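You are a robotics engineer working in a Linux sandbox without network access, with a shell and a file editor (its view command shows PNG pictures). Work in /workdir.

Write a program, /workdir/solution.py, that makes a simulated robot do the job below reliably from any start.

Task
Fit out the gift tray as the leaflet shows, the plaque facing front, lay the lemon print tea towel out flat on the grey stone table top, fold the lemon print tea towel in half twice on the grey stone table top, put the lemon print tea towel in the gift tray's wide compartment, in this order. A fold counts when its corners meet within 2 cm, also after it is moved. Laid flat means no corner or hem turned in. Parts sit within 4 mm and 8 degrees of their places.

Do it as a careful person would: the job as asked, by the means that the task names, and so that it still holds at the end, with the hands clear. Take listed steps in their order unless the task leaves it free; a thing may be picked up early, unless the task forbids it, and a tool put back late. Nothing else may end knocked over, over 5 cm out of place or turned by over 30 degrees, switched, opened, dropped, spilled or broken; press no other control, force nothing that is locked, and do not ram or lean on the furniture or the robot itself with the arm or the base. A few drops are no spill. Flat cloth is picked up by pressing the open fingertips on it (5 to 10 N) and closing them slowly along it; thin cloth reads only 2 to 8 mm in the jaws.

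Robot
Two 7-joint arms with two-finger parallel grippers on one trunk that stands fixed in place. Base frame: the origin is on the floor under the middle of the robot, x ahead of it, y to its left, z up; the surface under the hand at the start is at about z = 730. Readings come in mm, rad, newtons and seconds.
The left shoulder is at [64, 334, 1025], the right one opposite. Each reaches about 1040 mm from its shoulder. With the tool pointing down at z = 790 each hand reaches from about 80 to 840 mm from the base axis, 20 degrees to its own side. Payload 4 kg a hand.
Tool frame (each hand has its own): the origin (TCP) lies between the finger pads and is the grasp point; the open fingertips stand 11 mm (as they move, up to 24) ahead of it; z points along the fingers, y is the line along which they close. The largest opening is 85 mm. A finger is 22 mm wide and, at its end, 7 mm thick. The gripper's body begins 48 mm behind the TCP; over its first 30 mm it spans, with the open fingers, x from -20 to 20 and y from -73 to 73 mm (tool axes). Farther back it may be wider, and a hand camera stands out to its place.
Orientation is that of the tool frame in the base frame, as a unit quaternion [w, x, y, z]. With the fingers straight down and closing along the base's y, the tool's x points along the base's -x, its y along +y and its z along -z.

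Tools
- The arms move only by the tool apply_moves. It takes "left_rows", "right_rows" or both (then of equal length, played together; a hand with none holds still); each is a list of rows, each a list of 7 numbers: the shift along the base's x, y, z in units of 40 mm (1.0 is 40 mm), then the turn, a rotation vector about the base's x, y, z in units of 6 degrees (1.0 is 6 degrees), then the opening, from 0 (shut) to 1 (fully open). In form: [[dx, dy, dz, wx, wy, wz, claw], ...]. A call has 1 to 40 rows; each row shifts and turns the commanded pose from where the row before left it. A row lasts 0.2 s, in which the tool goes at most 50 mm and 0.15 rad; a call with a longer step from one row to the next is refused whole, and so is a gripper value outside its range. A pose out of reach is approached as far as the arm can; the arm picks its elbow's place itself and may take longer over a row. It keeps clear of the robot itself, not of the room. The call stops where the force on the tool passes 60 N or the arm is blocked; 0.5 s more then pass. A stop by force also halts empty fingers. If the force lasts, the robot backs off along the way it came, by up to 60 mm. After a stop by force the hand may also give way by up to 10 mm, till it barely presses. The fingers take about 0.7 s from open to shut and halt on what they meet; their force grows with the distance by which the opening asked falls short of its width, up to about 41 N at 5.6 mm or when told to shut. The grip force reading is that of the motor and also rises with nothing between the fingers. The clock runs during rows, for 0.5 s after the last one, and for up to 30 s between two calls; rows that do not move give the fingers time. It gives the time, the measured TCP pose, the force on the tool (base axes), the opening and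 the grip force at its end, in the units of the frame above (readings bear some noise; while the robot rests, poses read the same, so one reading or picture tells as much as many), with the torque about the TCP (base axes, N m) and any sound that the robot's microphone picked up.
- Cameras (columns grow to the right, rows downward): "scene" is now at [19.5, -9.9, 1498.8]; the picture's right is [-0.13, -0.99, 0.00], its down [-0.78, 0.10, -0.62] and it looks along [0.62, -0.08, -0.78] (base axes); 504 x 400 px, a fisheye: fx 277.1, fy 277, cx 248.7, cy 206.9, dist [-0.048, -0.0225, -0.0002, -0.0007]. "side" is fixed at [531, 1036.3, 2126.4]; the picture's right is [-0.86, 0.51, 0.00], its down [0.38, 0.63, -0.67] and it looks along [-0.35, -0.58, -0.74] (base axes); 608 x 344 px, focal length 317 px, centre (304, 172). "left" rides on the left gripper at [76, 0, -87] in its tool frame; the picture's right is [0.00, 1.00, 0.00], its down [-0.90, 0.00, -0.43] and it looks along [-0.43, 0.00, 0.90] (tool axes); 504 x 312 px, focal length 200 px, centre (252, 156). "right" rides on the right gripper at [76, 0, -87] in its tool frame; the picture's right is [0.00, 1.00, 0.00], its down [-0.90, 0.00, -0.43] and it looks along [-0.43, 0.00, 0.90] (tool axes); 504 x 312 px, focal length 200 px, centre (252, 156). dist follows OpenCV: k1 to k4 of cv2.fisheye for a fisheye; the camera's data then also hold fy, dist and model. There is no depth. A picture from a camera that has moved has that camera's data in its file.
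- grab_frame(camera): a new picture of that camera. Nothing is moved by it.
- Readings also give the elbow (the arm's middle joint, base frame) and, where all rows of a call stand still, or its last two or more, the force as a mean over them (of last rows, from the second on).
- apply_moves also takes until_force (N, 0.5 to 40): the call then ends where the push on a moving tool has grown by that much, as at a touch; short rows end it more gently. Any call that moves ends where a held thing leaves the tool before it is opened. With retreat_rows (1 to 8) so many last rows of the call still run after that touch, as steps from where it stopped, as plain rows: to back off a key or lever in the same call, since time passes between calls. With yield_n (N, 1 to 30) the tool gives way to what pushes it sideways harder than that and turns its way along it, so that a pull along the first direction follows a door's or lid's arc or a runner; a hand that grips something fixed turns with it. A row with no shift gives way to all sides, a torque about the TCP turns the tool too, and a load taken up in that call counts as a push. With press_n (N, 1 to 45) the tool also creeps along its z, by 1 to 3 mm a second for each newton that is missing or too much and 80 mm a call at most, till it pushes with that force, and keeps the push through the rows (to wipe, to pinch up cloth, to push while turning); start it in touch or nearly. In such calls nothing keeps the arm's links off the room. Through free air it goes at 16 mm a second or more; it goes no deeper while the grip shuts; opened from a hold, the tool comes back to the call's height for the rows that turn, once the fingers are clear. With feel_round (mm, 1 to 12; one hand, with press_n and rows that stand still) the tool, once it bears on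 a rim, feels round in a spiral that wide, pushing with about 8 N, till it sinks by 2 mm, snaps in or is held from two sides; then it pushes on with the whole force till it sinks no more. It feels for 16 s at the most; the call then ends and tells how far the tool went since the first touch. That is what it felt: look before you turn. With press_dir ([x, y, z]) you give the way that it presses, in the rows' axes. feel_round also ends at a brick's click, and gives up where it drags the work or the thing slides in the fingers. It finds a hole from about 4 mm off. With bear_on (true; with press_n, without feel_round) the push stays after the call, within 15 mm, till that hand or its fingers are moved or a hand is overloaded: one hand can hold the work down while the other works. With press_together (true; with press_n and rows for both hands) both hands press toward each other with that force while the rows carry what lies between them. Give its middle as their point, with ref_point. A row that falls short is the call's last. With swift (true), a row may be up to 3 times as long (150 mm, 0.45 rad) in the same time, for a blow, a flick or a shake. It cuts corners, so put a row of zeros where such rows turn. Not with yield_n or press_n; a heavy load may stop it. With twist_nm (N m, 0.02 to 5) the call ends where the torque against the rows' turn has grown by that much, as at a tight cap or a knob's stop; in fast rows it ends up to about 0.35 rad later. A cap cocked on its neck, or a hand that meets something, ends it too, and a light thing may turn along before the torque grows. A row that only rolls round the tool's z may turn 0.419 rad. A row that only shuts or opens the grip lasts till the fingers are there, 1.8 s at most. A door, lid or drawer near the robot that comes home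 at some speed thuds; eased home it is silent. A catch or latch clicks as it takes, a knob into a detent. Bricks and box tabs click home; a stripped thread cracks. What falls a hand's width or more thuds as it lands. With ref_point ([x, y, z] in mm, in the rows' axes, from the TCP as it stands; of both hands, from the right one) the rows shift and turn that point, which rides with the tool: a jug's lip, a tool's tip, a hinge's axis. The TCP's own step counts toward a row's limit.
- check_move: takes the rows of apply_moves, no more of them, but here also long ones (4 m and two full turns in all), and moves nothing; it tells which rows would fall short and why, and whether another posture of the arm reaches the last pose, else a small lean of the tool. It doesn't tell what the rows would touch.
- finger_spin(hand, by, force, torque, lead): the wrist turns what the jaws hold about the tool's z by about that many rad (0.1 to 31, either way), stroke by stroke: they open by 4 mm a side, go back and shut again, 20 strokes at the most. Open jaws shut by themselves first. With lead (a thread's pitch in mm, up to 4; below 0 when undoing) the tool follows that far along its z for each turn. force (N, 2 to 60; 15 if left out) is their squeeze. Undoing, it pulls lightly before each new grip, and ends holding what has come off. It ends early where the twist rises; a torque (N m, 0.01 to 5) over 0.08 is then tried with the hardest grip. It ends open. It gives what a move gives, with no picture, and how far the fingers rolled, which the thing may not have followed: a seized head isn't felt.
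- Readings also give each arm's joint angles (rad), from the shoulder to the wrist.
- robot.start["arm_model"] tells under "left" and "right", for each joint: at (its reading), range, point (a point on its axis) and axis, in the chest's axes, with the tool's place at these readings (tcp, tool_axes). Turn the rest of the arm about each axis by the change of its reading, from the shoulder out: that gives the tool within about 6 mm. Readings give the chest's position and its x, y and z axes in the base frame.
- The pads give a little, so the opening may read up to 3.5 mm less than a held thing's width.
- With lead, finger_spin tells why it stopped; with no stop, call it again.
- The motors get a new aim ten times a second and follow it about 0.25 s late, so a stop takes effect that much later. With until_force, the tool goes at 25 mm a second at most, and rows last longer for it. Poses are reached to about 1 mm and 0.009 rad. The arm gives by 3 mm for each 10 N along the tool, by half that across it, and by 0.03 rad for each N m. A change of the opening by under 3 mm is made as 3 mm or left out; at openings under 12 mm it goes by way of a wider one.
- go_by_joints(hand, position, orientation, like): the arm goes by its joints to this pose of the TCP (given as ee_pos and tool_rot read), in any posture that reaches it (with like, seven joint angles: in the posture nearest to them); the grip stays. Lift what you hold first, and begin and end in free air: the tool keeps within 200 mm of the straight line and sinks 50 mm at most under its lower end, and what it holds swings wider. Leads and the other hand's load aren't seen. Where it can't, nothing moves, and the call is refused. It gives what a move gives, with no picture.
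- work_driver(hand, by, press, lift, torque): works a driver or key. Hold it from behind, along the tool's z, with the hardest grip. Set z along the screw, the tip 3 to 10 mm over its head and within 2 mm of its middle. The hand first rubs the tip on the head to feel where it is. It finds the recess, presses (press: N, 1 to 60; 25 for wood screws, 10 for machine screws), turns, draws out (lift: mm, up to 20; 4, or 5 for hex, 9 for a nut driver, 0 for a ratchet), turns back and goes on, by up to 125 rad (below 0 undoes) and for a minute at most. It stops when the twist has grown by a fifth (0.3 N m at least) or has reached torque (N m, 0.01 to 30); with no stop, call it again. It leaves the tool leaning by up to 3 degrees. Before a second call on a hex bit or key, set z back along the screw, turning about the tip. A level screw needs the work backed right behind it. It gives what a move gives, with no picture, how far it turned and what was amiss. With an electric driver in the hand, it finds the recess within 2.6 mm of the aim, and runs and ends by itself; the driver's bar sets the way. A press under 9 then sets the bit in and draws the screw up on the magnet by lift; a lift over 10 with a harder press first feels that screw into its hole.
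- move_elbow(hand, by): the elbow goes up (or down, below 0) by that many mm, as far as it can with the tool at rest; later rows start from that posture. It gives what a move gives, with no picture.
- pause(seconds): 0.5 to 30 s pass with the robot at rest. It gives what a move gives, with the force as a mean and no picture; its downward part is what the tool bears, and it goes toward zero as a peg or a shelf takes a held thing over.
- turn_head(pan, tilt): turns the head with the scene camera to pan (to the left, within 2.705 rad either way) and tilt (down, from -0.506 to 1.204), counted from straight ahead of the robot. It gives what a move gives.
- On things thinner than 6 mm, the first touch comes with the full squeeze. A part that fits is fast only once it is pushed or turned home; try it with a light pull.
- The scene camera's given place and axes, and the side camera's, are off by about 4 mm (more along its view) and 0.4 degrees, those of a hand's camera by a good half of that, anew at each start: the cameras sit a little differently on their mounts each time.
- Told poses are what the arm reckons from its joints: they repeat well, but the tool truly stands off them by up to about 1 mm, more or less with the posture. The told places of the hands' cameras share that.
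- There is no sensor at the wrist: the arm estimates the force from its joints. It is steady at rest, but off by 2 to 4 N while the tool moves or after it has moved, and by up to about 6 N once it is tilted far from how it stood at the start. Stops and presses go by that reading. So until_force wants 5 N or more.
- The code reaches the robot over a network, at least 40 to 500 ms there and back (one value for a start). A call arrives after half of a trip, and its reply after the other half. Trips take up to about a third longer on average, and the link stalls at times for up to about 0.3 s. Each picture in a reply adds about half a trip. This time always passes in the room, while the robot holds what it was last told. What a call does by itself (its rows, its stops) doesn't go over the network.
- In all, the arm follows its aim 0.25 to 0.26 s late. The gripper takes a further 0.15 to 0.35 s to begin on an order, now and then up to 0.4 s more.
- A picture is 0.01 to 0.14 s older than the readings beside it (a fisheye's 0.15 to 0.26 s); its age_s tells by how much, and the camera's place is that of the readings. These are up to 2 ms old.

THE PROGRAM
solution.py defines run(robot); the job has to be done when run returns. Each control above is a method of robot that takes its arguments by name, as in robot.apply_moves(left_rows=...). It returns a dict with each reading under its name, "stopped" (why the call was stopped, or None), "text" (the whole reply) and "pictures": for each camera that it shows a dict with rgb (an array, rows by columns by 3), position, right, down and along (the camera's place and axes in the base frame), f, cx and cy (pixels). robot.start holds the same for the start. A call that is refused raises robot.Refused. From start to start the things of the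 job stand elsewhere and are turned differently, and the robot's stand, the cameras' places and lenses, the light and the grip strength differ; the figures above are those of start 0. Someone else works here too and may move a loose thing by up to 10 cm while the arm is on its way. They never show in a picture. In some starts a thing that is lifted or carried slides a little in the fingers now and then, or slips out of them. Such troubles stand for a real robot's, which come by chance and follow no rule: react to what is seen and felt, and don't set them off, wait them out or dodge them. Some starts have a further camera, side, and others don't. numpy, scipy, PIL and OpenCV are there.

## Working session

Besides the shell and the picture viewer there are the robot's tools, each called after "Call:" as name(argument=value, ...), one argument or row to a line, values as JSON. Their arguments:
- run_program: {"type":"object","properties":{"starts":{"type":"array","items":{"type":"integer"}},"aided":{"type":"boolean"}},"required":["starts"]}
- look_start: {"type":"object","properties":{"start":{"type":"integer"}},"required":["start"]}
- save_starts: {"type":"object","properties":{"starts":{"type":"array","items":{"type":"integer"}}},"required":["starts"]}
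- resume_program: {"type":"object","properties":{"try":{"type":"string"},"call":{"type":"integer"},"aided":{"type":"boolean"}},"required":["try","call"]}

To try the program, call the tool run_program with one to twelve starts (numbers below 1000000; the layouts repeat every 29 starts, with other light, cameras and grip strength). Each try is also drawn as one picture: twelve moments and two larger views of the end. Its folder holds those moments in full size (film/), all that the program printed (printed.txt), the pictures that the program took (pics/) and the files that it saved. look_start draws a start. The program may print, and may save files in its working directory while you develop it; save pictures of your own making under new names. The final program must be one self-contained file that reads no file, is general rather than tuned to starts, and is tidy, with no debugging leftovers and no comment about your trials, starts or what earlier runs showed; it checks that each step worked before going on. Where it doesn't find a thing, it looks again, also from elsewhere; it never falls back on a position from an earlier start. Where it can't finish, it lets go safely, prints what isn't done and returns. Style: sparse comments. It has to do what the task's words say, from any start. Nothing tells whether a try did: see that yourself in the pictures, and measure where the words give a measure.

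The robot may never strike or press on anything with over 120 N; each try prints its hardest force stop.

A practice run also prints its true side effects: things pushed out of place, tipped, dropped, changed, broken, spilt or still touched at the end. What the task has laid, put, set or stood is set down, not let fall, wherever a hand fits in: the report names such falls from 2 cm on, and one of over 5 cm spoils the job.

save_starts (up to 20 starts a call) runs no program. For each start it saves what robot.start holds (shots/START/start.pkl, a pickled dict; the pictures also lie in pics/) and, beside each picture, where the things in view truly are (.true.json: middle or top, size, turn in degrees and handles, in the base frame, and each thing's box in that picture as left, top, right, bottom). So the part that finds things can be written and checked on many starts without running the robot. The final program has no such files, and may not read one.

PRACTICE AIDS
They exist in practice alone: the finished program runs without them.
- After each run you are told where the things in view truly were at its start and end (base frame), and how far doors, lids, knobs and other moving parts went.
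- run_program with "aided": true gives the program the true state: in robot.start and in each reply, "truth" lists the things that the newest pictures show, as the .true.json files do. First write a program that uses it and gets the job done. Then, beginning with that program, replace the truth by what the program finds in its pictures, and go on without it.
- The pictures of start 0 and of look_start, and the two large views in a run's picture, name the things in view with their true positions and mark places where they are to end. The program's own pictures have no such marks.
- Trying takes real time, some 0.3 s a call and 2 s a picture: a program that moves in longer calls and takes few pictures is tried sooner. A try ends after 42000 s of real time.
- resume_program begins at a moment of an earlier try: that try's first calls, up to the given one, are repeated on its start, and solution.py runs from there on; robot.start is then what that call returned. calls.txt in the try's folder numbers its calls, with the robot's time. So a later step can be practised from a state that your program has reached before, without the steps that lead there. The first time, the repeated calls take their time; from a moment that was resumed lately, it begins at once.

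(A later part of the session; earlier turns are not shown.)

```bash
cd /workdir && ls src && wc -l src/*.py && cat xy.py && cat x31.py && cat src/z_run.py
```

```text
a_rig.py
b_cam.py
c_arm.py
d_motion.py
e_see.py
f_fit.py
g_scene.py
h_parts.py
i_fitter.py
s_slide.py
t_cloth.py
u_towel.py
v_fold.py
z_run.py
   162 src/a_rig.py
    35 src/b_cam.py
   167 src/c_arm.py
   152 src/d_motion.py
   139 src/e_see.py
    94 src/f_fit.py
   221 src/g_scene.py
   281 src/h_parts.py
   326 src/i_fitter.py
    91 src/s_slide.py
   222 src/t_cloth.py
   413 src/u_towel.py
   314 src/v_fold.py
    15 src/z_run.py
  2632 total
I=lambda v:str(np.round(np.nan_to_num(v,posinf=99)).astype(int).tolist()).replace(' ','')
def sides(c): q=c.squared(); return I([norm(q[i]-q[(i+1)%4]) for i in range(4)])
class Late(Exception): pass
class Y(Dev):
    limit=5200; verbose=0; stage=''
    def snap(s,m,cams=(),fr=None):
        for h in cams: s.frame(h)
        fr=fr or s.pack
        P('  ',m,'c=%d'%len(LOG),gaps(s)[-1] if s.stage=='stow' else '',I(fr.into(cor(s))),I([fr.into(s.pos(h)+TIP*s.rot(h)[:,2]) for h in HANDS]),*[s.width(h) for h in HANDS])
    def unwind(s,h,limit=1.6):
        j=s.joints(h); n=len(LOG); super().unwind(h,limit)
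        if len(LOG)>n: P('UNWIND',h,limit,n,L(j),L(s.joints(h)))
    def next_lay(s,c,f):
        if time.time()-T0>s.limit: raise Late
        if f: P('   FLIP')
        return super().next_lay(c,f)
    def pinch_both(s,lift,o,shear=0):
        if shear: P('   shear %.0f'%shear)
        super().pinch_both(lift,o,shear)
    def named(s,name,f,*a):
        s.stage=name
        try: return f(*a)
        except Trouble as e: P('X',name,str(e)[:130]); raise
        finally: s.stage=''
    def first_fold(s,*a): return s.named('f1',super().first_fold,*a)
    def second_fold(s,*a): return s.named('f2',super().second_fold,*a)
    def stow(s,*a): return s.named('stow',super().stow,*a)
    def take_out(s): P('TAKE OUT'); return s.named('out',super().take_out)
    def trace(s,flap,h,*a):
        s.tracer=h; super().trace(flap,h,*a); s.tracer=None; s.snap('traced',(h,))
    tracer=None
    def move(s,*a,**k):
        r=super().move(*a,**k)
        if s.tracer and s.verbose: s.snap('.',(s.tracer,))
        return r
    def unroll(s,h,*a):
        s.snap('unroll',HANDS if s.verbose else (h,)); super().unroll(h,*a)
    def folded(s,size,*a):
        try: return super().folded(size,*a)
        finally:
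            c=s.last; two=size==QUARTERED
            P('FOLD%d'%(1+two),sides(c),'%.2f'%(c.area/c.box()[1].prod()),*[I(c.recess(k)) for k in (0,3)[two:]],'gap',gaps(s)[-1] if two else I(gaps(s)[:2]),'c=%d'%len(LOG))
    def view_tray(s):
        c,off=super().view_tray(); k=np.linalg.norm(c.quad()-s.tray.out([-141,-128,0]),axis=1).argmin()
        P('TRAY %.2f'%(off[c.mask]<(103,136)).all(1).mean(),sides(c),I(c.recess(k)),'gap',gaps(s)[-1],I(s.tray.into(cor(s))),round(tw(s)['top_z']-730),'c=%d'%len(LOG)); return c,off
    def curl(s,place):
        r=super().curl(place); C=cor(s); k=np.linalg.norm(C-place.origin,axis=1).argmin(); s.k=k
        P('   curl%d %.1f true'%(k,r[1]),I(Place(r[0],place.yaw).into(C[k])),'c=%d'%len(LOG)); return r
    def crimp(s,tip,inward,k):
        super().crimp(tip,inward,k); P('   crimp ->',I(Place(tip,heading(inward)).into(cor(s)[s.k])))
    def has_all(s,flap,h):
        r=super().has_all(flap,h); P('   has_all',r,s.width(h),'c=%d'%(len(LOG)-1)); return r
@guarded
def run(robot):
    g=Y(robot)
    try:
        g.fit_out(); P('TOWEL'); g.clear_bed(); g.towel=1
    except Trouble as e:
        P('TOWEL'); P('TRAY FAILED',e,'c=%d'%len(LOG)); return
    try: g.pack_towel(); P('STOWED c=%d r=%.0f'%(len(LOG),time.time()-T0))
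    except (Trouble,Late) as e:
        P('FAILED',repr(e)); return
    try: g.tidy(); P('DONE c=%d r=%.0f'%(len(LOG),time.time()-T0))
    except Trouble as e: P('TIDY FAILED',e)
    g.gaze(g.tray.origin); P('END gap',gaps(g)[-1],I(plc(thing(g,'wooden gift')).into(cor(g))))


def run(robot):
    job = Packer(robot)
    steps = [("fit out the tray", job.fit_out), ("make room on the table", job.clear_bed),
             ("lay out the towel, fold it twice and put it in the tray", job.pack_towel), ("slide the tray and the board back", job.tidy)]
    try:
        while steps:
            steps[0][1]()
            del steps[0]
    except (Trouble, robot.Refused) as trouble:
        print(f"Not done: {'; '.join(name for name, _ in steps)} ({trouble}).")
        for step in (job.put_down, job.return_tray) if job.homes else (job.clear_hands,) if job.table else ():
            with suppress(Trouble, robot.Refused):
                step()
```

```bash
cd /workdir && cat src/u_towel.py
```

```text
PINCH, CRIMP, RIDGE = 50.0, 40.0, 19.0


def closing(opening):
    """Claw values that shut slowly, and at the last in one step."""
    return np.minimum(np.r_[opening, np.linspace(opening, 11, int(opening / 4.5)), 0, 0, 0], opening) / JAW


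def drape(start, end, hang):
    """(ahead, height) for fingertips that draw what hangs under them over the table till it lies."""
    drag = end - start - hang
    return [(start, hang + 50), (start + 5, hang + 22), (start + max(0.8 * drag + 8, 70), hang - 22),
            (end - 0.5 * hang, 0.48 * hang), (end - 40, 32), (end - 12, 14), (end, 5)]


def sweep(end, flap):
    """The last of a drape with a flap ahead of the fingers: back while that comes down, then on again."""
    return [(end - 0.35 * flap, flap + 14), (end - 0.9 * flap - 10, 0.62 * flap), (end - 1.5 * flap - 12, 8), (end, 7)]


class Lift:
    """Both hands go up from their pinches, swing round, and follow a path (ahead, height) in a frame."""

    def __init__(self, tips, yaws, swing, place, path):
        self.tips, self.yaws, self.swing, self.place, self.path = tips, yaws, swing, place, path
        self.top = place.out([path[0][0], 0, path[0][1]])
        self.middle = (tips["left"] + tips["right"]) / 2

    def stops(self, span, centres):
        arms = {h: tip - self.middle if span is None else unit(tip - self.middle) * span / 2 for h, tip in self.tips.items()}
        return {h: [(centre + turn(UP, turned) @ arms[h], self.yaws[h] + turned, UPRIGHT) for centre, turned in centres] for h in HANDS}

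    def rise(self, span=None, shares=(0.05, 0.35, 0.65, 0.95, 1)):
        return self.stops(span, [(self.middle + t * (self.top - self.middle) * UP, 0) for t in shares])

    def onward(self, span=None):
        way = at(self.top - self.middle, 0)
        shares = np.sin(np.linspace(0, np.pi / 2, int(max(norm(way) / 19, abs(self.swing) / 4.5, 3)))) ** 2
        centres = [(self.top - (1 - t) * way, t * self.swing) for t in shares]
        centres += [(self.place.out([ahead, 0, height]), self.swing) for ahead, height in self.path[:1] * 7 + self.path]
        return self.stops(span, centres)


class Clother(Slider):
    """Pinches, carries and lays down cloth."""

    def front(self, u, shift=0.0, low=60.0, high=345.0, yaw=0.0):
        """A place on the table in front of the robot, as far as these bounds along the table allow."""
        return self.table.inner([u, np.clip(self.table.into([460, 0, 0])[1] + shift, low, high), 0], yaw)

    @property
    def bed(self):
        return self.front(230)

    def wait(self, h):
        """Holds a hand up beside the bed, over the table."""
        spot = self.bed.out([60, SIDE[h] * 340, 300])
        self.travel(h, *self.holding(h, spot, self.arm[h].azimuth(spot)), self.floor() + 200, JAW)

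    def cloth_in(self, pics, anywhere=False):
        sheet = Sheet(self.table, (-40, -340), (620, 640), 1.5)
        allowed = (self.room(sheet.points + 2 * UP) > 0) | (self.table.into(sheet.points)[..., 0] < 1) | anywhere
        return Cloth(sheet, *sheet.draw([unburnt(pic) for pic in pics], 3), allowed)

    def cloth_seen(self, h, target, distance, yaws, whole=True):
        """Looks at the towel from above; from further places too if the whole is wanted and some is not clear."""
        pics, cloth = [], None
        for attempt in range(4):
            pics.append(self.look(h, target, distance, yaws))
            try:
                cloth = self.cloth_in(pics)
            except Trouble:
                target = self.bed.out([0, 220 * (-1) ** attempt, 0])
                continue
            rim = near(cloth.mask, 4) & (cloth.depth < 6)
            hidden = rim & (~cloth.seen | (cloth.sheet.glare(cloth.colour) > 1.17) & (attempt == 0))
            if hidden.sum() < 25 or not whole:
                break
            target = self.bed.into(cloth.sheet.points[blobs(hidden)[0]].mean(0))
            target = self.bed.out(np.clip(target, [-110, -220, 0], [210, 160, 0]))
        if cloth is None:
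            raise Trouble("the towel is not found")
        return cloth

    def view_bed(self, target=None, distance=440.0):
        self.withdraw()
        self.wait("left")
        return self.cloth_seen("right", self.bed.origin if target is None else target, distance, self.bed.yaw + np.array([0, -15, 15]))

    def holding(self, h, tip, yaw, lean=UPRIGHT, level=False):
        """The pose with the fingertips at a point; level keeps both tips equally high."""
        R = joined(yaw, lean)
        p, R = self.arm[h].eased(tip, R, TIP, R[:, 1] if level else None, 50 if level else 76)
        if not level and tip[2] < self.floor() + 12:
            even = self.holding(h, tip, yaw, R[:, 1] * (R[:, 1] @ lean), True)
            if self.arm[h].strain(*even) < 0.8 and even[1][2, 0] > -0.5:
                return even
        low = p[2] + TIP * R[2, 2] - 11 * abs(R[2, 0]) - 7 * abs(R[2, 1]) - self.floor()
        return p + max(0, -low) * UP, R

    def tip(self, h):
        p, R = self.aim[h]
        return p + TIP * R[:, 2]

    def yaw(self, h):
        return split(self.aim[h][1])[0]

    def pinch_cost(self, h, tip, yaw, opening=PINCH):
        p, R = self.holding(h, at(tip, self.floor()), yaw, level=True)
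        if R[2, 0] < -0.5:
            return np.inf, (p, R)
        return self.cost(h, p, R, opening, room=15) + 3 * (1 + R[2, 2]), (p, R)

    def aside(self, h, p, R):
        """A pose above this one and off to the hand's own side, clear of the other arm."""
        tip = at(p + TIP * R[:, 2], self.floor() + 110) + [0, 110 * SIDE[h], 0]
        return self.dodged(h, *self.holding(h, tip, split(R)[0]))

    def approach(self, poses, opening, gap=20.0):
        crowded = len(poses) == 2 and self.apart(poses) < 140 and max(norm(self.pos(h) - p) for h, (p, _) in poses.items()) > 70
        for h, (p, R) in poses.items():
            stop = self.aside(h, p, R) if crowded else (p + gap * UP, R)
            self.travel(h, *stop, self.floor() + 130 * (norm(self.pos(h) - p) > 70), opening)
            self.raise_elbow(h, 25 if crowded else 60)
        if crowded and self.move({h: [(p + z * UP, R) for z in (90, gap)] for h, (p, R) in poses.items()}):
            raise Trouble("the hands do not get to the towel together")

    def withdraw(self):
        if self.apart(self.aim) < 140:
            self.move({h: [self.aside(h, *self.aim[h])] for h in HANDS})

    def stand_on(self, poses, opening):
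        self.approach(poses, opening, 28)
        for h, (p, _) in poses.items():
            self.touch(h, p - 14 * UP)

    def pinch(self, poses, opening):
        self.stand_on(poses, opening)
        self.gather(poses, opening)

    def gather(self, poses, opening):
        """Shuts the fingers along the cloth; folds that spring out of them do not matter."""
        for attempt in range(3):
            with suppress(Slipped):
                return self.play({h: [(at(p, self.aim[h][0][2]), R, claw) for claw in closing(opening)] for h, (p, R) in poses.items()},
                                 press_n=8, press_dir=DOWN)
            opening = min(map(self.width, poses))

    def let_go(self, hands, opening=PINCH, rise=90.0):
        with suppress(Slipped):
            self.grip(hands, opening, rows=2)
        with suppress(Slipped):
            self.move({h: [(self.aim[h][0] + z * UP, None) for z in (15, rise)] for h in hands}, step=25)

    def paired(self, stops):
        """Poses for both hands at their stops, leant apart as far as is needed to keep the arms clear of each other."""
        sideways = 3 * ramp(stops[0][0][2] - self.floor(), 50, 150)
        axis, options = left_of(unit(unit(stops[0][0] - stops[1][0]) + [0, sideways, 0])), []
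        for angle in np.radians(range(0, 28, 3)):
            poses = {h: self.holding(h, tip, yaw, lean + SIDE[h] * angle * axis) for h, (tip, yaw, lean) in zip(HANDS, stops)}
            options.append((self.apart(poses), poses))
            if options[-1][0] > 38:
                break
        return max(options, key=lambda option: option[0])[1]

    def posed(self, ways):
        if len(ways) == 1:
            return {h: [self.holding(h, *stop) for stop in way] for h, way in ways.items()}
        pairs = [self.paired(stops) for stops in zip(ways["left"], ways["right"])]
        return {h: [poses[h] for poses in pairs] for h in HANDS}

    def carry(self, ways, step=30.0, **options):
        """Moves fingertips that hold cloth through lists of (point, yaw, lean)."""
        stopped = self.move(self.posed(ways), step=step, **options)
        if min(self.width(h) for h in ways) < 0.4:
            raise Slipped("the towel slips out of the fingers")
        if stopped and not options:
            raise Trouble("the arms do not get through with the towel: " + stopped)
        return stopped

    def way_cost(self, ways):
        """Counts strain, lack of room, and how far the hands have to lean otherwise than wanted, most of all near the table."""
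        poses, cost = self.posed(ways), 0
        for h in HANDS:
            for (p, R), (tip, yaw, lean) in zip(poses[h], ways[h]):
                off = (1 - R[:, 2] @ joined(yaw, lean)[:, 2]) * (12 if tip[2] < self.floor() + 60 else 2)
                cost = max(cost, self.cost(h, p, R, 10, room=15 - 11 * bool(lean.any())) + off)
        gap = min(self.apart(dict(zip(HANDS, pair))) for pair in zip(*poses.values()))
        return cost + (np.inf if gap < 25 else max(0, 1 - gap / 60))

    def best_lift(self, pairs, lays, span=None):
        """The easiest way to lift by one of these pairs of points and to lay down by one of these (frame, path), with its cost.
        A pair's first point comes to lie on the frame's left."""
        lifts, best = [], (np.inf, None)
        for pair, hands in product(pairs, (HANDS, HANDS[::-1])):
            tips, ridge = dict(zip(hands, pair)), heading(pair[0] - pair[1])
            for sides in ((0, 180), (180, 180), (0, 0), (180, 0)):
                yaws = dict(zip(hands, ridge + np.array(sides)))
                costs, poses = zip(*(self.pinch_cost(h, tips[h], yaws[h]) for h in HANDS))
                for rank, (place, path) in enumerate(lays if self.apart(dict(zip(HANDS, poses))) > 20 else []):
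                    lift = Lift(tips, yaws, wrap(place.yaw + 90 - ridge), place, path)
                    ways = {h: lift.rise()[h][1:3] + way[:1] + way[::-4] for h, way in lift.onward(span).items()}
                    twist = max(abs(wrap(yaw - self.arm[h].azimuth(p))) for h in HANDS for p, yaw, _ in ways[h])
                    lifts.append((sum(costs) + rank / 20 + (twist / 140) ** 8 + 20 * (twist > 150) + abs(lift.swing) / 300, lift, ways))
        for cost, lift, ways in sorted(lifts, key=lambda option: option[0]):
            if cost < best[0]:
                best = min(best, (cost + self.way_cost(ways), lift), key=lambda option: option[0])
        return best

    def pinch_both(self, lift, openings, shear=0.0):
        """Pinches with both hands, and anew with one that holds too little. Jaws set askew take a shear out of the cloth."""
        hands = HANDS[::-1]
        for opening in openings:
            skew = np.clip(np.degrees(shear / (opening + 7)), -15, 15)
            self.pinch({h: self.pinch_cost(h, lift.tips[h], lift.yaws[h] - skew)[1] for h in hands}, opening)
            hands = [h for h in hands if self.width(h) < 1.5]
            if not hands:
                return
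            self.let_go(hands, opening, rise=28)
        raise Trouble("the fingers get no hold on the towel")

    def draw_out(self, h):
        """Lifts what one hand holds and draws it out along the table."""
        arm, tip, place = self.arm[h], self.tip(h), self.front(190, yaw=90 * SIDE[h])
        free = [ahead for ahead in range(-230, 231, 10) if self.room(place.out([ahead, 0, 2])) > 60 or abs(ahead) < 100]
        out, twist = at(tip - arm.shoulder, 0), np.clip(wrap(self.yaw(h) - arm.azimuth(tip)), -120, 120)
        stops = [at(tip + t * unit(out) * max(400 - norm(out), 0), max(tip[2], self.floor() + z)) for t, z in ((0, 40), (0.3, 200), (1, 430))]
        stops += [place.out([ahead, 0, z]) for ahead, z in drape(free[0], free[-1], free[-1] - free[0] - 60)]
        self.carry({h: [(p, arm.azimuth(p) + twist, UPRIGHT) for p in stops]}, 40)
        self.let_go([h])

    def holders(self):
        self.aim = {h: self.pose(h) for h in HANDS}
        return [h for h in HANDS if 0.4 < self.width(h) < 20]

    def put_down(self):
        """Sets down whatever cloth a hand still holds."""
        self.holders()
        low = [h for h in HANDS if self.tip(h)[2] < self.floor() + 160 and self.room(at(self.tip(h), self.floor())) > 30]
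        if low:
            with suppress(Slipped):
                self.move({h: [(self.pos(h) - max(self.tip(h)[2] - self.floor() - 25, 0) * UP, None)] for h in low}, step=25)
            self.let_go(low)
        if len(self.holders()) == 1:
            with suppress(Trouble):
                h, = self.holders()
                self.wait(other(h))
                self.draw_out(h)
        tips = {h: self.tip(h) for h in self.holders()}
        if tips:
            middle = self.bed.into(np.mean(list(tips.values()), 0))
            shift, high = self.bed.R @ (np.clip(middle, -60, 60) - middle), max(middle[2], 220)
            with suppress(Trouble):
                self.carry({h: [(at(tip + t * shift, self.floor() + z), self.yaw(h), UPRIGHT) for t, z in ((0, high), (1, high), (1, 25))]
                            for h, tip in tips.items()})
            self.let_go(list(tips))


class Spreader(Clother):
    """Spreads the towel: hung from a line near one end, as on a clothesline, it is drawn over the table and laid down."""

    def has_room(self, place, behind, length, width):
        """Whether a cloth lies on the table there, with nothing in its way from this far behind its middle."""
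        lying = self.table.into(place.out(grid_of((-length / 2, length / 2), (-width / 2, width / 2), (0,))))
        swept = place.out(grid_of(np.linspace(-behind, length / 2, 9), np.linspace(-width / 2, width / 2, 7), (2,)))
        return lying[:, 0].min() > 15 and lying[:, 1].max() < TABLE_HALF - 20 and self.room(swept, ("tray", "board", "leaflet")).min() > 12

    def lays(self, line):
        held = max(line.flap, 30)
        start, end = -line.length / 2 - 75, line.length / 2 - held
        path = drape(start, end, line.length - held - RIDGE)
        if line.flap:
            path = [stop for stop in path if stop[1] > line.flap + 10] + sweep(end, line.flap - RIDGE)
        yaws = (90, -90) if line.length == LONG else (0, 180)
        places = [self.front(240 if yaw == 0 else 205, shift, yaw=yaw) for shift in (0, 50, -50, 100) for yaw in yaws]
        return [(place, path) for place in places if self.has_room(place, -start, line.length, line.width)][:6]

    def next_lay(self, cloth, flip):
        """The best line that both hands reach and the lift by it, if there is one."""
        best = (np.inf, None)
        for line in sorted([*cloth.hem_lines(), *cloth.tip_lines(PINCH)], key=lambda line: line.cost)[:8]:
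            if flip:
                line.flip()
            if line.cost + 0.5 < best[0]:
                cost, lift = self.best_lift(line.pairs, self.lays(line), line.width - 2 * INSET)
                best = min(best, (line.cost + cost / 2, (line, lift)), key=lambda option: option[0])
        return best[1]

    def lay_anew(self, line, lift):
        self.pinch_both(lift, (PINCH, 58))
        self.carry(lift.rise(), 40)
        span, whole = norm(np.subtract(*line.ends)), line.width - 2 * INSET - 3
        if span < whole - 5:
            taut = self.carry(lift.rise(whole, shares=(1,)), 10, until_force=7)
            span = norm(self.tip("left") - self.tip("right")) - 5 * bool(taut)
        self.carry(lift.onward(span))
        self.let_go(HANDS)

    def smooth(self, slack, ends):
        """Draws a pleat out, if both hands reach it, with shut fingers that slide on the cloth once it is taut."""
        pull, options = unit(ends[0] - ends[1]) * (slack / 2 + 7), []
        for hands, sides in product((HANDS, HANDS[::-1]), product((90, -90), repeat=2)):
            ways = {h: [(at(end + t * sense * pull, self.floor()), heading(pull) + side, UPRIGHT) for t in (0, 1)]
                    for h, end, sense, side in zip(hands, ends, (1, -1), sides)}
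            twist = sum(abs(wrap(way[0][1] - self.arm[h].azimuth(way[0][0]))) for h, way in ways.items())
            options.append((self.way_cost(ways) + twist / 400, ways))
        cost, ways = min(options, key=lambda option: option[0])
        if cost == np.inf:
            return False
        poses = self.posed(ways)
        self.stand_on({h: poses[h][0] for h in HANDS[::-1]}, 0)
        self.move({h: [self.aim[h], (self.aim[h][0] + b[0] - a[0], b[1])] for h, (a, b) in poses.items()}, step=6, press_n=6, press_dir=DOWN)
        self.move({h: [(self.aim[h][0] + 70 * UP, None)] for h in HANDS}, step=25)
        return True

    def loosen(self, cloth):
        """Hangs the towel from one hand and draws it out along the table."""
        options = []
        for nook, h, side in product(cloth.tips, HANDS, range(0, 360, 45)):
            yaw = heading(nook.inward) + side
            tip = cloth.room_for(nook.tip, direction(yaw + 90), PINCH)
            cost, pose = self.pinch_cost(h, tip, yaw)
            twist = wrap(yaw - self.arm[h].azimuth(tip))
            options.append((cost + norm(tip - nook.tip) / 30 + (twist / 90) ** 2 - 2 * nook.true, h, pose))
        cost, h, pose = min(options, key=lambda option: option[0])
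        if cost == np.inf:
            raise Lost("the towel lies out of reach")
        self.park(other(h), 30)
        self.pinch({h: pose}, PINCH)
        self.draw_out(h)

    def mitre(self, pic, place):
        """Where the hems at a corner would meet, and how far behind that, along the diagonal, the cloth begins."""
        sheet = Sheet(place, (-45, -130), (150, 130), 1)
        cloth = Cloth(sheet, *sheet.draw([unburnt(pic)], 2), self.room(sheet.points + 2 * UP, ("tray", "board")) > 0)
        x, y, _ = place.into(cloth.outline).T
        hems = [(x - side * y)[(abs(side * y - 36) < 22) & (x < 95)] for side in (1, -1)]
        if not all(map(len, hems)):
            raise Trouble("the corner is not in view")
        a, b = (np.percentile(hem, 25) for hem in hems)
        return place.out([(a + b) / 2, (b - a) / 2, 0]), x[abs(y) < 42].min() - (a + b) / 2

    def curl(self, place):
        """Looks at a corner from outside, where it seems the blunter the more it stands up."""
        hands = HANDS if self.bed.into(place.origin)[1] > 0 else HANDS[::-1]
        for (back, swing), h in product(((115, 0), (115, 28), (115, -28), (115, 55), (115, -55), (50, 0), (0, 0)), hands):
            with suppress(Trouble):
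                yaw = place.yaw + swing
                view = h, place.origin - back * direction(yaw), 185, yaw + np.array([90, -90])
                if norm((self.view_pose(*view)[0] - self.arm[other(h)].shoulder)[:2]) > 190:
                    self.park(other(h), 30)
                    return self.mitre(self.look(*view), place)
        return place.origin, 0.0

    def crimp(self, tip, inward, stroke):
        """Strokes a standing corner out and pinches it, so that its crease is bent the other way."""
        spot, options = tip + (CRIMP / 2 + 11) * inward, []
        for h, yaw in product(HANDS, heading(inward) + np.array([90, -90])):
            cost, pose = self.pinch_cost(h, spot, yaw, CRIMP)
            options.append((cost + (wrap(yaw - self.arm[h].azimuth(spot)) / 150) ** 2, h, pose))
        cost, h, (p, R) = min(options, key=lambda option: option[0])
        if cost < np.inf:
            self.park(other(h), 30)
            self.stand_on({h: (p + stroke * inward, R)}, CRIMP)
            p = at(p, self.aim[h][0][2])
            self.move({h: [(p + 4 * UP + s * inward, R) for s in (stroke, 0)]}, step=8)
            self.touch(h, p - 10 * UP)
            self.gather({h: (p, R)}, CRIMP)
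            self.let_go([h], CRIMP)
            self.crimped.append(tip)

    def uncurl(self, place):
        """Tells whether this corner lies flat in the end. One that curls under only gets worse by crimping."""
        last = np.inf
        for most in (10, 13, 14, 14):
            tip, blunt = self.curl(place)
            if blunt < most or blunt > last + 2:
                break
            self.crimp(tip, place.R[:, 0], max(2 * blunt + 5, 35))
            last = blunt
        return blunt < most

    def spread(self):
        """Where a corner stays turned in, the towel is laid on its other face, so that the fingers get at that corner."""
        best = idle = pulls = stale = flips = 0
        for attempt in range(40):
            cloth, slack, self.crimped = self.view_bed(), 10 + attempt / 5 + 3 * pulls, []
            try:
                if cloth.is_smooth(slack) and (cloth.shows_all(17) or flips):
                    flat = all(map(self.uncurl, sorted(cloth.mitres(), key=lambda place: -place.origin[1])))
                    cloth, stale = self.view_bed(), stale if flat else 2
                    if cloth.is_smooth(slack + 4) and cloth.shows_all(12) and (flat or attempt > 30):
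                        return cloth
                if cloth.is_open() and pulls < 3 and not cloth.is_smooth(slack) and self.smooth(*cloth.gathers()):
                    pulls += 1
                    continue
                share, pulls = cloth.area / (LONG * SHORT), 0
                best, idle = (share, 0) if share > min(best + 0.05, 0.72) else (best, idle + 1)
                flip = share > 0.72 and stale == 2
                stale, flips = (stale + 1) % 3 * (share > 0.72), flips + flip
                lay = idle < 1 + (share > 0.31) + (len(cloth.corners) > 2) and self.next_lay(cloth, flip)
                if lay:
                    self.lay_anew(*lay)
                else:
                    best = 0
                    self.loosen(cloth)
            except Lost:
                raise
            except Trouble:
                self.put_down()
        raise Lost("the towel does not come to lie flat")
```

```bash
cd /workdir && cat src/v_fold.py
```

```text
SLANT, BITE, EAR = 50.0, 24.0, 31.0
CUFF, DEEP_CUFF, STRADDLE = 41.0, 54.0, 78.0
TWO_LAYERS, FOUR_LAYERS, WAD = 2.2, 3.7, 9.5
HALVED, QUARTERED = (225, 316), (232, 160)
ARC = ((0.9, 0.18), (0.55, 0.56), (0.15, 0.83), (-0.2, 0.8), (-0.55, 0.58), (-0.8, 0.3), (-0.94, 0.11), (-1, -0.03))
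WIDE = np.array([-46.0, 0.0, 0.0])
INTO_TRAY = ((-70, 215), (0, 210), (14, 178), (2, 135), (-60, 60), (-95, 30))


def leaning(toward, degrees):
    """The lean of a hand whose body tips this way."""
    return np.radians(degrees) * left_of(toward)


class Flap:
    """The half of the once folded towel that is turned over: its hem runs from the folded edge to the open corner."""

    def __init__(self, hem, goal):
        self.hem, self.goal, self.length = hem, goal, norm(hem[1] - hem[0])
        self.along = unit(hem[1] - hem[0])
        self.out = left_of(self.along) * np.sign(left_of(self.along) @ (hem[0] - goal[0]))
        self.yaw = heading(-self.along)

    def astride(self, s, opening, spin=0.0, depth=BITE, height=1.5, slant=SLANT):
        """A slanted pose with one fingertip on the table under the hem."""
        R = joined(self.yaw, leaning(self.out, slant))
        R = turn(R[:, 2], spin * np.sign(np.cross(R[:, 2], UP) @ self.along)) @ R
        up = R[:, 1] * np.sign(R[2, 1])
        nose = self.hem[0] + s * self.along - depth * self.out + (7 * up[2] + 11 * abs(R[2, 0]) + height) * UP
        return nose + opening / 2 * up - tip_ahead(opening) * R[:, 2], R, opening / JAW

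    def across(self, tip):
        """The points of the hem and of the opposite side that lie abreast of a fingertip."""
        share = (tip - self.hem[0]) @ self.along / self.length
        return [ends[0] + share * (ends[1] - ends[0]) for ends in (self.hem, self.goal)]

    def over(self, h, tip, arc, end=None):
        """Stops on the arc that takes a point of the flap to its mirror image, or shifted so that they end above a given point."""
        a, b = self.across(tip)
        radius, leans = (tip - (a + b) / 2) @ unit(a - b), (-30, 0, SLANT) if h == "right" else (-45, 0, 0)
        centre = (a + b) / 2 if end is None else end + radius * unit(a - b)
        return [(centre + radius * x * unit(a - b) + (radius * z + 13) * UP, self.yaw, leaning(self.out, np.interp(x, (-0.8, 0.2, 0.95), leans)))
                for x, z in arc]


class Folder(Spreader):
    """Folds the spread towel twice."""

    pack = None

    def landing(self, place):
        """How far ahead in this frame the hems first come down: a good way back, but on the table."""
        return max(-LONG / 4 - 80, 14 - self.table.into(place.out([[0, -SHORT / 2, 0], [0, SHORT / 2, 0]]))[:, 0].min())

    def folding_places(self):
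        """Places for the first fold, those first where the second is easiest."""
        def strain(place):
            flap = Flap(*(place.out([[LONG / 4, y, 0], [-LONG / 4, y, 0]]) for y in (-SHORT / 2, SHORT / 2)))
            threading = max(self.cost("right", *flap.astride(*stop)[:2], stop[1]) for stop in ((70, 68, 40, -35), (200, 34)))
            turning = self.way_cost({h: flap.over(h, flap.hem[0] - BITE * flap.out + s * flap.along, ARC[::7]) for h, s in zip(HANDS, (22, 200))})
            pinching = self.pinch_cost("left", flap.hem[0] - BITE * flap.out, flap.yaw + 90)[0]
            return turning + threading + pinching + max(self.landing(place) + LONG / 4 + 55, 0) / 40
        places = [Place([x, y, self.floor()], 13) for x in (420, 440, 460, 480) for y in (-35, -10, -60, 15, -80, -100)]
        return sorted((place for place in places if self.has_room(place, -self.landing(place), LONG / 2 + 70, SHORT - 30)), key=strain)[:4]

    def first_fold(self, cloth):
        """Lifted along its middle line, the halves hang evenly and are laid down together; a crimped corner is safer in the lower."""
        corners = cloth.squared()
        a, b, c, d = np.roll(corners, int(norm(corners[0] - corners[1]) < norm(corners[1] - corners[2])), 0)
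        ends, hang = cloth.across((a + b) / 2, (c + d) / 2, INSET + 1), (LONG - PINCH) / 2
        pairs = [pair + 2 * left_of(unit(pair[0] - pair[1])) for pair in (ends, ends[::-1])]
        safer = [pair for pair in pairs if all((tip - cloth.middle) @ left_of(pair[1] - pair[0]) > 0 for tip in self.crimped)]
        lays = [(place, drape(self.landing(place), hang - LONG / 4, hang)) for place in self.folding_places()]
        lift = self.best_lift(safer, lays)[1] or self.best_lift(pairs, lays)[1]
        if lift is None:
            self.loosen(cloth)
            raise Trouble("the hands do not reach the towel together")
        self.pinch_both(lift, (PINCH, 58, 66), (a + d - b - c) / 2 @ unit(ends[1] - ends[0]) - 3.5)
        self.carry(lift.rise(), 24)
        self.carry(lift.onward(), 24)
        self.let_go(HANDS, 26)
        self.pack = lift.place

    def edge_pinch(self, h, edge, out, yaw, cuff):
        """One finger holds the cloth down while the other, rolled down onto the table, pushes its edge in till all layers rise."""
        def pose(gap):
            return self.holding(h, edge + (gap / 2 - cuff) * out, yaw, leaning(out, 3.1 * min(CUFF / cuff, 1)), True)
        self.stand_on({h: pose(cuff + 7)}, cuff + 7)
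        claws = closing(cuff + 7)
        poses = [pose(max(claw * JAW, 6)) for claw in np.r_[claws[0], claws]]
        self.play({h: [(at(p, self.aim[h][0][2]), R, claw) for (p, R), claw in zip(poses, claws)]}, press_n=8, press_dir=DOWN)

    def stand_by(self, flap, h):
        self.travel(h, *flap.astride(75, 68, 40, -40, 30)[:2], self.floor() + 130, 68)

    def trace(self, flap, h, start, end, drawn_in):
        """The other hand lifts the folded corner that it holds till this one has all hems between its fingers; a thick pack
        is first covered by the upper finger. Then the corner is pinned down, and this hand slides along the hems and grips their end."""
        helper, depth = other(h), BITE + 9 + drawn_in
        tip, yaw = at(self.tip(helper), self.floor()), self.yaw(helper)
        lifted = [(tip + (ahead + drawn_in / 3) * flap.along + z * (UP - (15 - drawn_in) / 60 * flap.out), yaw, leaning(-flap.out, lean))
                  for ahead, z, lean in ((1, 25, 5), (17, 64, 22), (7, 38, 22), (1, 12, 21))]
        if drawn_in:
            self.carry({helper: lifted[3:]}, 15)
            self.go(h, *flap.astride(start + 8, JAW, 30, -7, slant=45), step=15)
        self.carry({helper: lifted[bool(drawn_in):2]}, 15)
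        entry = flap.astride(start + 4, JAW, 32, depth - 25) if drawn_in else flap.astride(start, 68, 40, -30)
        self.move({h: [entry, flap.astride(start, 68, 40, depth)]}, step=12)
        self.move({h: [flap.astride(start + 16, 54, 22, depth - 2), flap.astride(start + 26, 36, 0, depth - 6)],
                   **self.posed({helper: lifted[2:]})}, step=8)
        self.touch(helper, self.aim[helper][0] - 20 * UP)
        self.go(h, *flap.astride(end, 34), step=10)
        gaps = [34, 34, 28, 22, 16, 11, 0, 0, 0]
        self.play({h: [(*flap.astride(end, max(a, 3))[:2], b / JAW) for a, b in zip(gaps, gaps[1:])]})

    def has_all(self, flap, h):
        """Whether bare table shows under a slanted hand when it lifts the hems a little."""
        p, under = self.aim[h][0], Place(at(self.tip(h), self.floor()), heading(flap.out))
        self.go(h, p + 24 * UP, step=8)
        colour, seen = Sheet(under, (0, -14), (18, 14), 1.5).draw([self.frame(h)], 2)
        self.go(h, p, step=8)
        return (seen & (abs(tints(colour, 1)[1]) > 0.15)).sum() <= 0.4 * seen.sum()

    def brush_off(self, h, way):
        """Opens a hand and topples the ridge that it held this way."""
        p, R = self.aim[h]
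        self.move({h: [(p + s * way + z * UP, R, 30 / JAW) for s, z in ((0, 3), (8, 4), (16, 4), (55, 5), (60, 50))]}, step=12)

    def slip_off(self, h):
        """A slanted hand raises its upper finger and draws back from under the cloth."""
        p, R = self.aim[h]
        up = R[:, 1] * np.sign(R[2, 1])
        steps = ((0.1, 0), (7, 0), (11, 0), (11, 12), (11, 24), (11, 36), (11, 50), (11, 70))
        self.play({h: [(p + rise * up - back * R[:, 2], R, 26 / JAW) for rise, back in steps]})

    def unroll(self, h, way, opening):
        """Opens a hand so that only the rear finger moves, and sweeps what it held flat this way."""
        p, R = self.aim[h]
        rear = (3 - opening / 2) * R[:, 1] * np.sign(R[:, 1] @ way)
        self.play({h: [(p + t * rear, R, opening / JAW) for t in (0.01, 0.7, 1)]})
        self.move({h: [(p + rear + x * way + z * UP, R) for x, z in ((12, 4), (48, 7), (60, 50))]}, step=15)

    def turn_over(self, flap, bite):
        """Just before they come down, the hands see where the corners of the lower half have slid to."""
        tips = {h: self.tip(h) for h in HANDS}
        self.carry({h: flap.over(h, tips[h], ARC[:-2]) for h in HANDS}, 20)
        lower = Flap([self.cloth_in([self.frame(h)]).outermost(corner, -SIDE[h] * flap.along - flap.out, 50)
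                      for h, corner in zip(HANDS, flap.goal)], flap.hem)
        end = lower.length - min((flap.hem[1] - tips["right"]) @ flap.along, 30) - 1
        spots = {"left": (max(24, end - norm(tips["left"] - tips["right"]) - 4), CUFF + 1), "right": (end, bite)}
        self.carry({h: flap.over(h, tips[h], ARC[-2:], lower.hem[0] + s * lower.along - depth * lower.out) for h, (s, depth) in spots.items()}, 15)
        self.unroll("left", lower.out, 38)
        self.unroll("right", lower.out, 26)

    def folded(self, size, slack, bulge=13):
        """Checks the towel's shape and that its top layer reaches the open corners."""
        cloth = self.view_bed(self.pack.origin, 380)
        if not cloth.is_oblong(size, bulge) or max(norm(cloth.recess(k)) for k in ((0, 3) if size == HALVED else (3,))) > slack:
            raise Trouble("the corners of the fold do not meet")
        return cloth

    def take_corner(self, slack):
        """Gives the flap as it lies once the right hand has both its layers close to their corner, and how deep it has them."""
        for attempt in range(4):
            a, b, c, d = self.folded(HALVED, slack + 4 * attempt, 28 if attempt else 13).squared()
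            flap, width = Flap([b, a], [c, d]), norm(a - d)
            self.stand_by(flap, "right")
            self.edge_pinch("left", b - BITE * flap.out, -flap.along, flap.yaw + 90, DEEP_CUFF)
            if FOUR_LAYERS * (attempt < 2) < self.width("left") < WAD + 2 * attempt:
                self.trace(flap, "right", DEEP_CUFF + 18, flap.length - EAR, 0)
            self.brush_off("left", -flap.along)
            if TWO_LAYERS < self.width("right") < WAD:
                cloth = self.cloth_seen("left", (a + b + 2 * (c + d)) / 6, 330, self.pack.yaw + np.array([0, 20]), False)
                _, b, c, d = cloth.squared()
                sides = [unit(cloth.rim(d + (width - clear) * unit(b - c), unit(c - d)) - d) for clear in (65, 90)]
                flap, tip = Flap([b, d + width * max(sides, key=lambda side: side @ (d - c))], [c, d]), self.tip("right")
                if (flap.hem[1] - tip) @ flap.along < EAR + 3:
                    return flap, (cloth.rim(tip + 30 * flap.out - 50 * flap.along, -flap.out) - tip) @ flap.out
            if self.width("right") < 20:
                self.slip_off("right")
        raise Trouble("the fingers do not get both layers of the towel")

    def second_fold(self, slack):
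        flap, bite = self.take_corner(slack)
        self.edge_pinch("left", flap.hem[0] + 22 * flap.along, flap.out, flap.yaw, CUFF)
        self.turn_over(flap, np.clip(10 + 0.75 * bite, 12, 37))
        self.pack = Place(sum(flap.goal) / 2 + SHORT / 4 * flap.out, heading(flap.out))


class Packer(Folder):
    """Lays the folded towel in the tray, which is slid within reach of both hands for that."""

    def __init__(self, robot):
        super().__init__(robot)
        self.homes, self.served = {}, False

    def clear_bed(self):
        self.homes = {"tray": self.tray, "board": self.board}
        self.shift_board(self.table.inner([625, self.table.into(self.board.origin)[1], 0], -90))

    def swivel(self, cloth):
        """Turns the folded towel under the fingertips till the left hand gets at its hems."""
        middle = cloth.box()[0]
        goal = Place(at([max(middle.origin[0], 465), middle.origin[1]], self.floor()), -17)
        (p, R), (q, S) = (self.holding("right", at(place.origin, self.floor() - TIP + tip_ahead(JAW)), place.yaw + 90, level=True)
                          for place in (middle, goal))
        self.stand_on({"right": (p, R)}, JAW)
        self.move({"right": [(self.aim["right"][0] + q - p, S)]}, step=8, swing=3, press_n=5, press_dir=DOWN)
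        self.go("right", self.aim["right"][0] + 60 * UP)
        self.pack = goal

    def squeeze(self, h, spot, yaw):
        """The fingers stand on the table on both sides of a corner and push its edges together, so that all layers rise."""
        p, R = self.pinch_cost(h, spot, yaw, STRADDLE)[1]
        self.stand_on({h: (p, R)}, STRADDLE)
        claws = np.repeat(closing(STRADDLE), 2)[1:-3]
        with suppress(Slipped):
            self.play({h: [(at(p, self.aim[h][0][2] + tip_ahead(gap) - tip_ahead(STRADDLE)), R, claw)
                           for gap, claw in zip(np.r_[STRADDLE, STRADDLE, claws * JAW], claws)]}, press_n=6, press_dir=DOWN)

    def take_pack(self, slack):
        """The right hand takes the folded corner, the left all four open ones."""
        for attempt in range(4):
            a, b, c, d = self.folded(QUARTERED, slack, 30).squared()
            flap = Flap([c, d], [b, a])
            inward = unit(flap.along - flap.out)
            self.stand_by(flap, "left")
            with suppress(Slipped):
                self.squeeze("right", c + (26 + 2 * attempt) * inward, heading(-inward))
                self.trace(flap, "left", 62, flap.length - EAR - 5, 15)
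                if self.has_all(flap, "left") and self.width("left") > FOUR_LAYERS and self.width("right") > TWO_LAYERS:
                    return flap
            self.let_go(["right"], 50, 50)
            self.slip_off("left")
        raise Trouble("the fingers do not get all layers of the folded towel")

    def serving(self, span):
        """The stops at which the hands, this far apart on the hems, lay the towel down from the divider on."""
        tray = self.tray
        return {"left": [(tray.out([x, 7 - span / 2, z]), tray.yaw + 90, leaning(-tray.R[:, 0], 40)) for x, z in INTO_TRAY],
                "right": [(tray.out([x, 7 + span / 2, z]), tray.yaw + 135, UPRIGHT) for x, z in INTO_TRAY]}

    def lift_in(self, flap):
        tips = {h: self.tip(h) for h in HANDS}
        place, _, rim = self.tray_by_rim(self.gaze(self.tray.origin))
        if rim.mean() > 0.38 and norm(place.origin - self.tray.origin) > 22:
            self.set_tray(place)
        ways = self.serving(norm((tips["left"] - tips["right"])[:2]))
        self.carry({h: [(tips[h] - x * flap.out + z * UP, self.yaw(h), leaning(flap.out, lean * (h == "left")))
                        for x, z, lean in ((4, 30, SLANT), (55, 140, 40), (110, 205, 40))] + ways[h][:2] for h in HANDS}, 22)
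        self.carry({h: way[2:] for h, way in ways.items()}, 15)
        self.slip_off("left")
        self.let_go(HANDS, 44)

    def view_tray(self):
        self.withdraw()
        self.wait("left")
        pic = self.look("right", self.tray.out(WIDE), 360, self.tray.yaw + np.array([90, 75, 105]))
        sheet = Sheet(self.tray, (-330, -260), (200, 260), 1.5)
        cloth = Cloth(sheet, *sheet.draw([unburnt(pic)], 12), True)
        return cloth, abs(self.tray.into(sheet.points) - WIDE)[..., :2]

    def stow(self, slack):
        self.swivel(self.folded(QUARTERED, slack + 2))
        self.served = True
        self.find_tray()
        if self.way_cost(self.serving(175)) > 0.75:
            self.shift_tray(Place([470, -420, self.floor()], -90))
        self.lift_in(self.take_pack(slack + 3))
        cloth, off = self.view_tray()
        corner = np.linalg.norm(cloth.quad() - self.tray.out([-141, -128, 0]), axis=1).argmin()
        if (off[cloth.mask] < (103, 136)).all(1).mean() < 0.9 or norm(cloth.recess(corner)) > slack + 3:
            raise Trouble("the towel does not lie neatly in the wide compartment")

    def take_out(self):
        """Clears the wide compartment and the table for a new start."""
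        for attempt in range(3):
            with suppress(Trouble):
                cloth, off = self.view_tray()
                depth = cloth.depth * (off < (60, 70)).all(-1)
                if depth.max() < 15:
                    break
                spot = cloth.sheet.points.reshape(-1, 3)[depth.argmax()] + (TRAY_FLOOR + 5) * UP
                self.pinch({"right": self.holding("right", spot, self.tray.yaw + 90, level=True)}, PINCH)
                self.draw_out("right")
        self.return_tray()

    def return_tray(self):
        self.shift_tray(self.homes["tray"])
        self.served = False

    def pack_towel(self):
        """Whatever does not come out neat is spread out and folded again."""
        for slack in (16, 16, 16, 17, 17, 18, 19, 20, 20, 20):
            try:
                self.put_down()
                if self.served:
                    self.take_out()
                self.first_fold(self.spread())
                self.second_fold(slack)
                return self.stow(slack)
            except Lost:
                raise
            except Trouble as trouble:
                last = trouble
        raise last

    def tidy(self):
        self.return_tray()
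        self.shift_board(self.homes["board"])
        for h in HANDS:
            self.park(h, 30)
```

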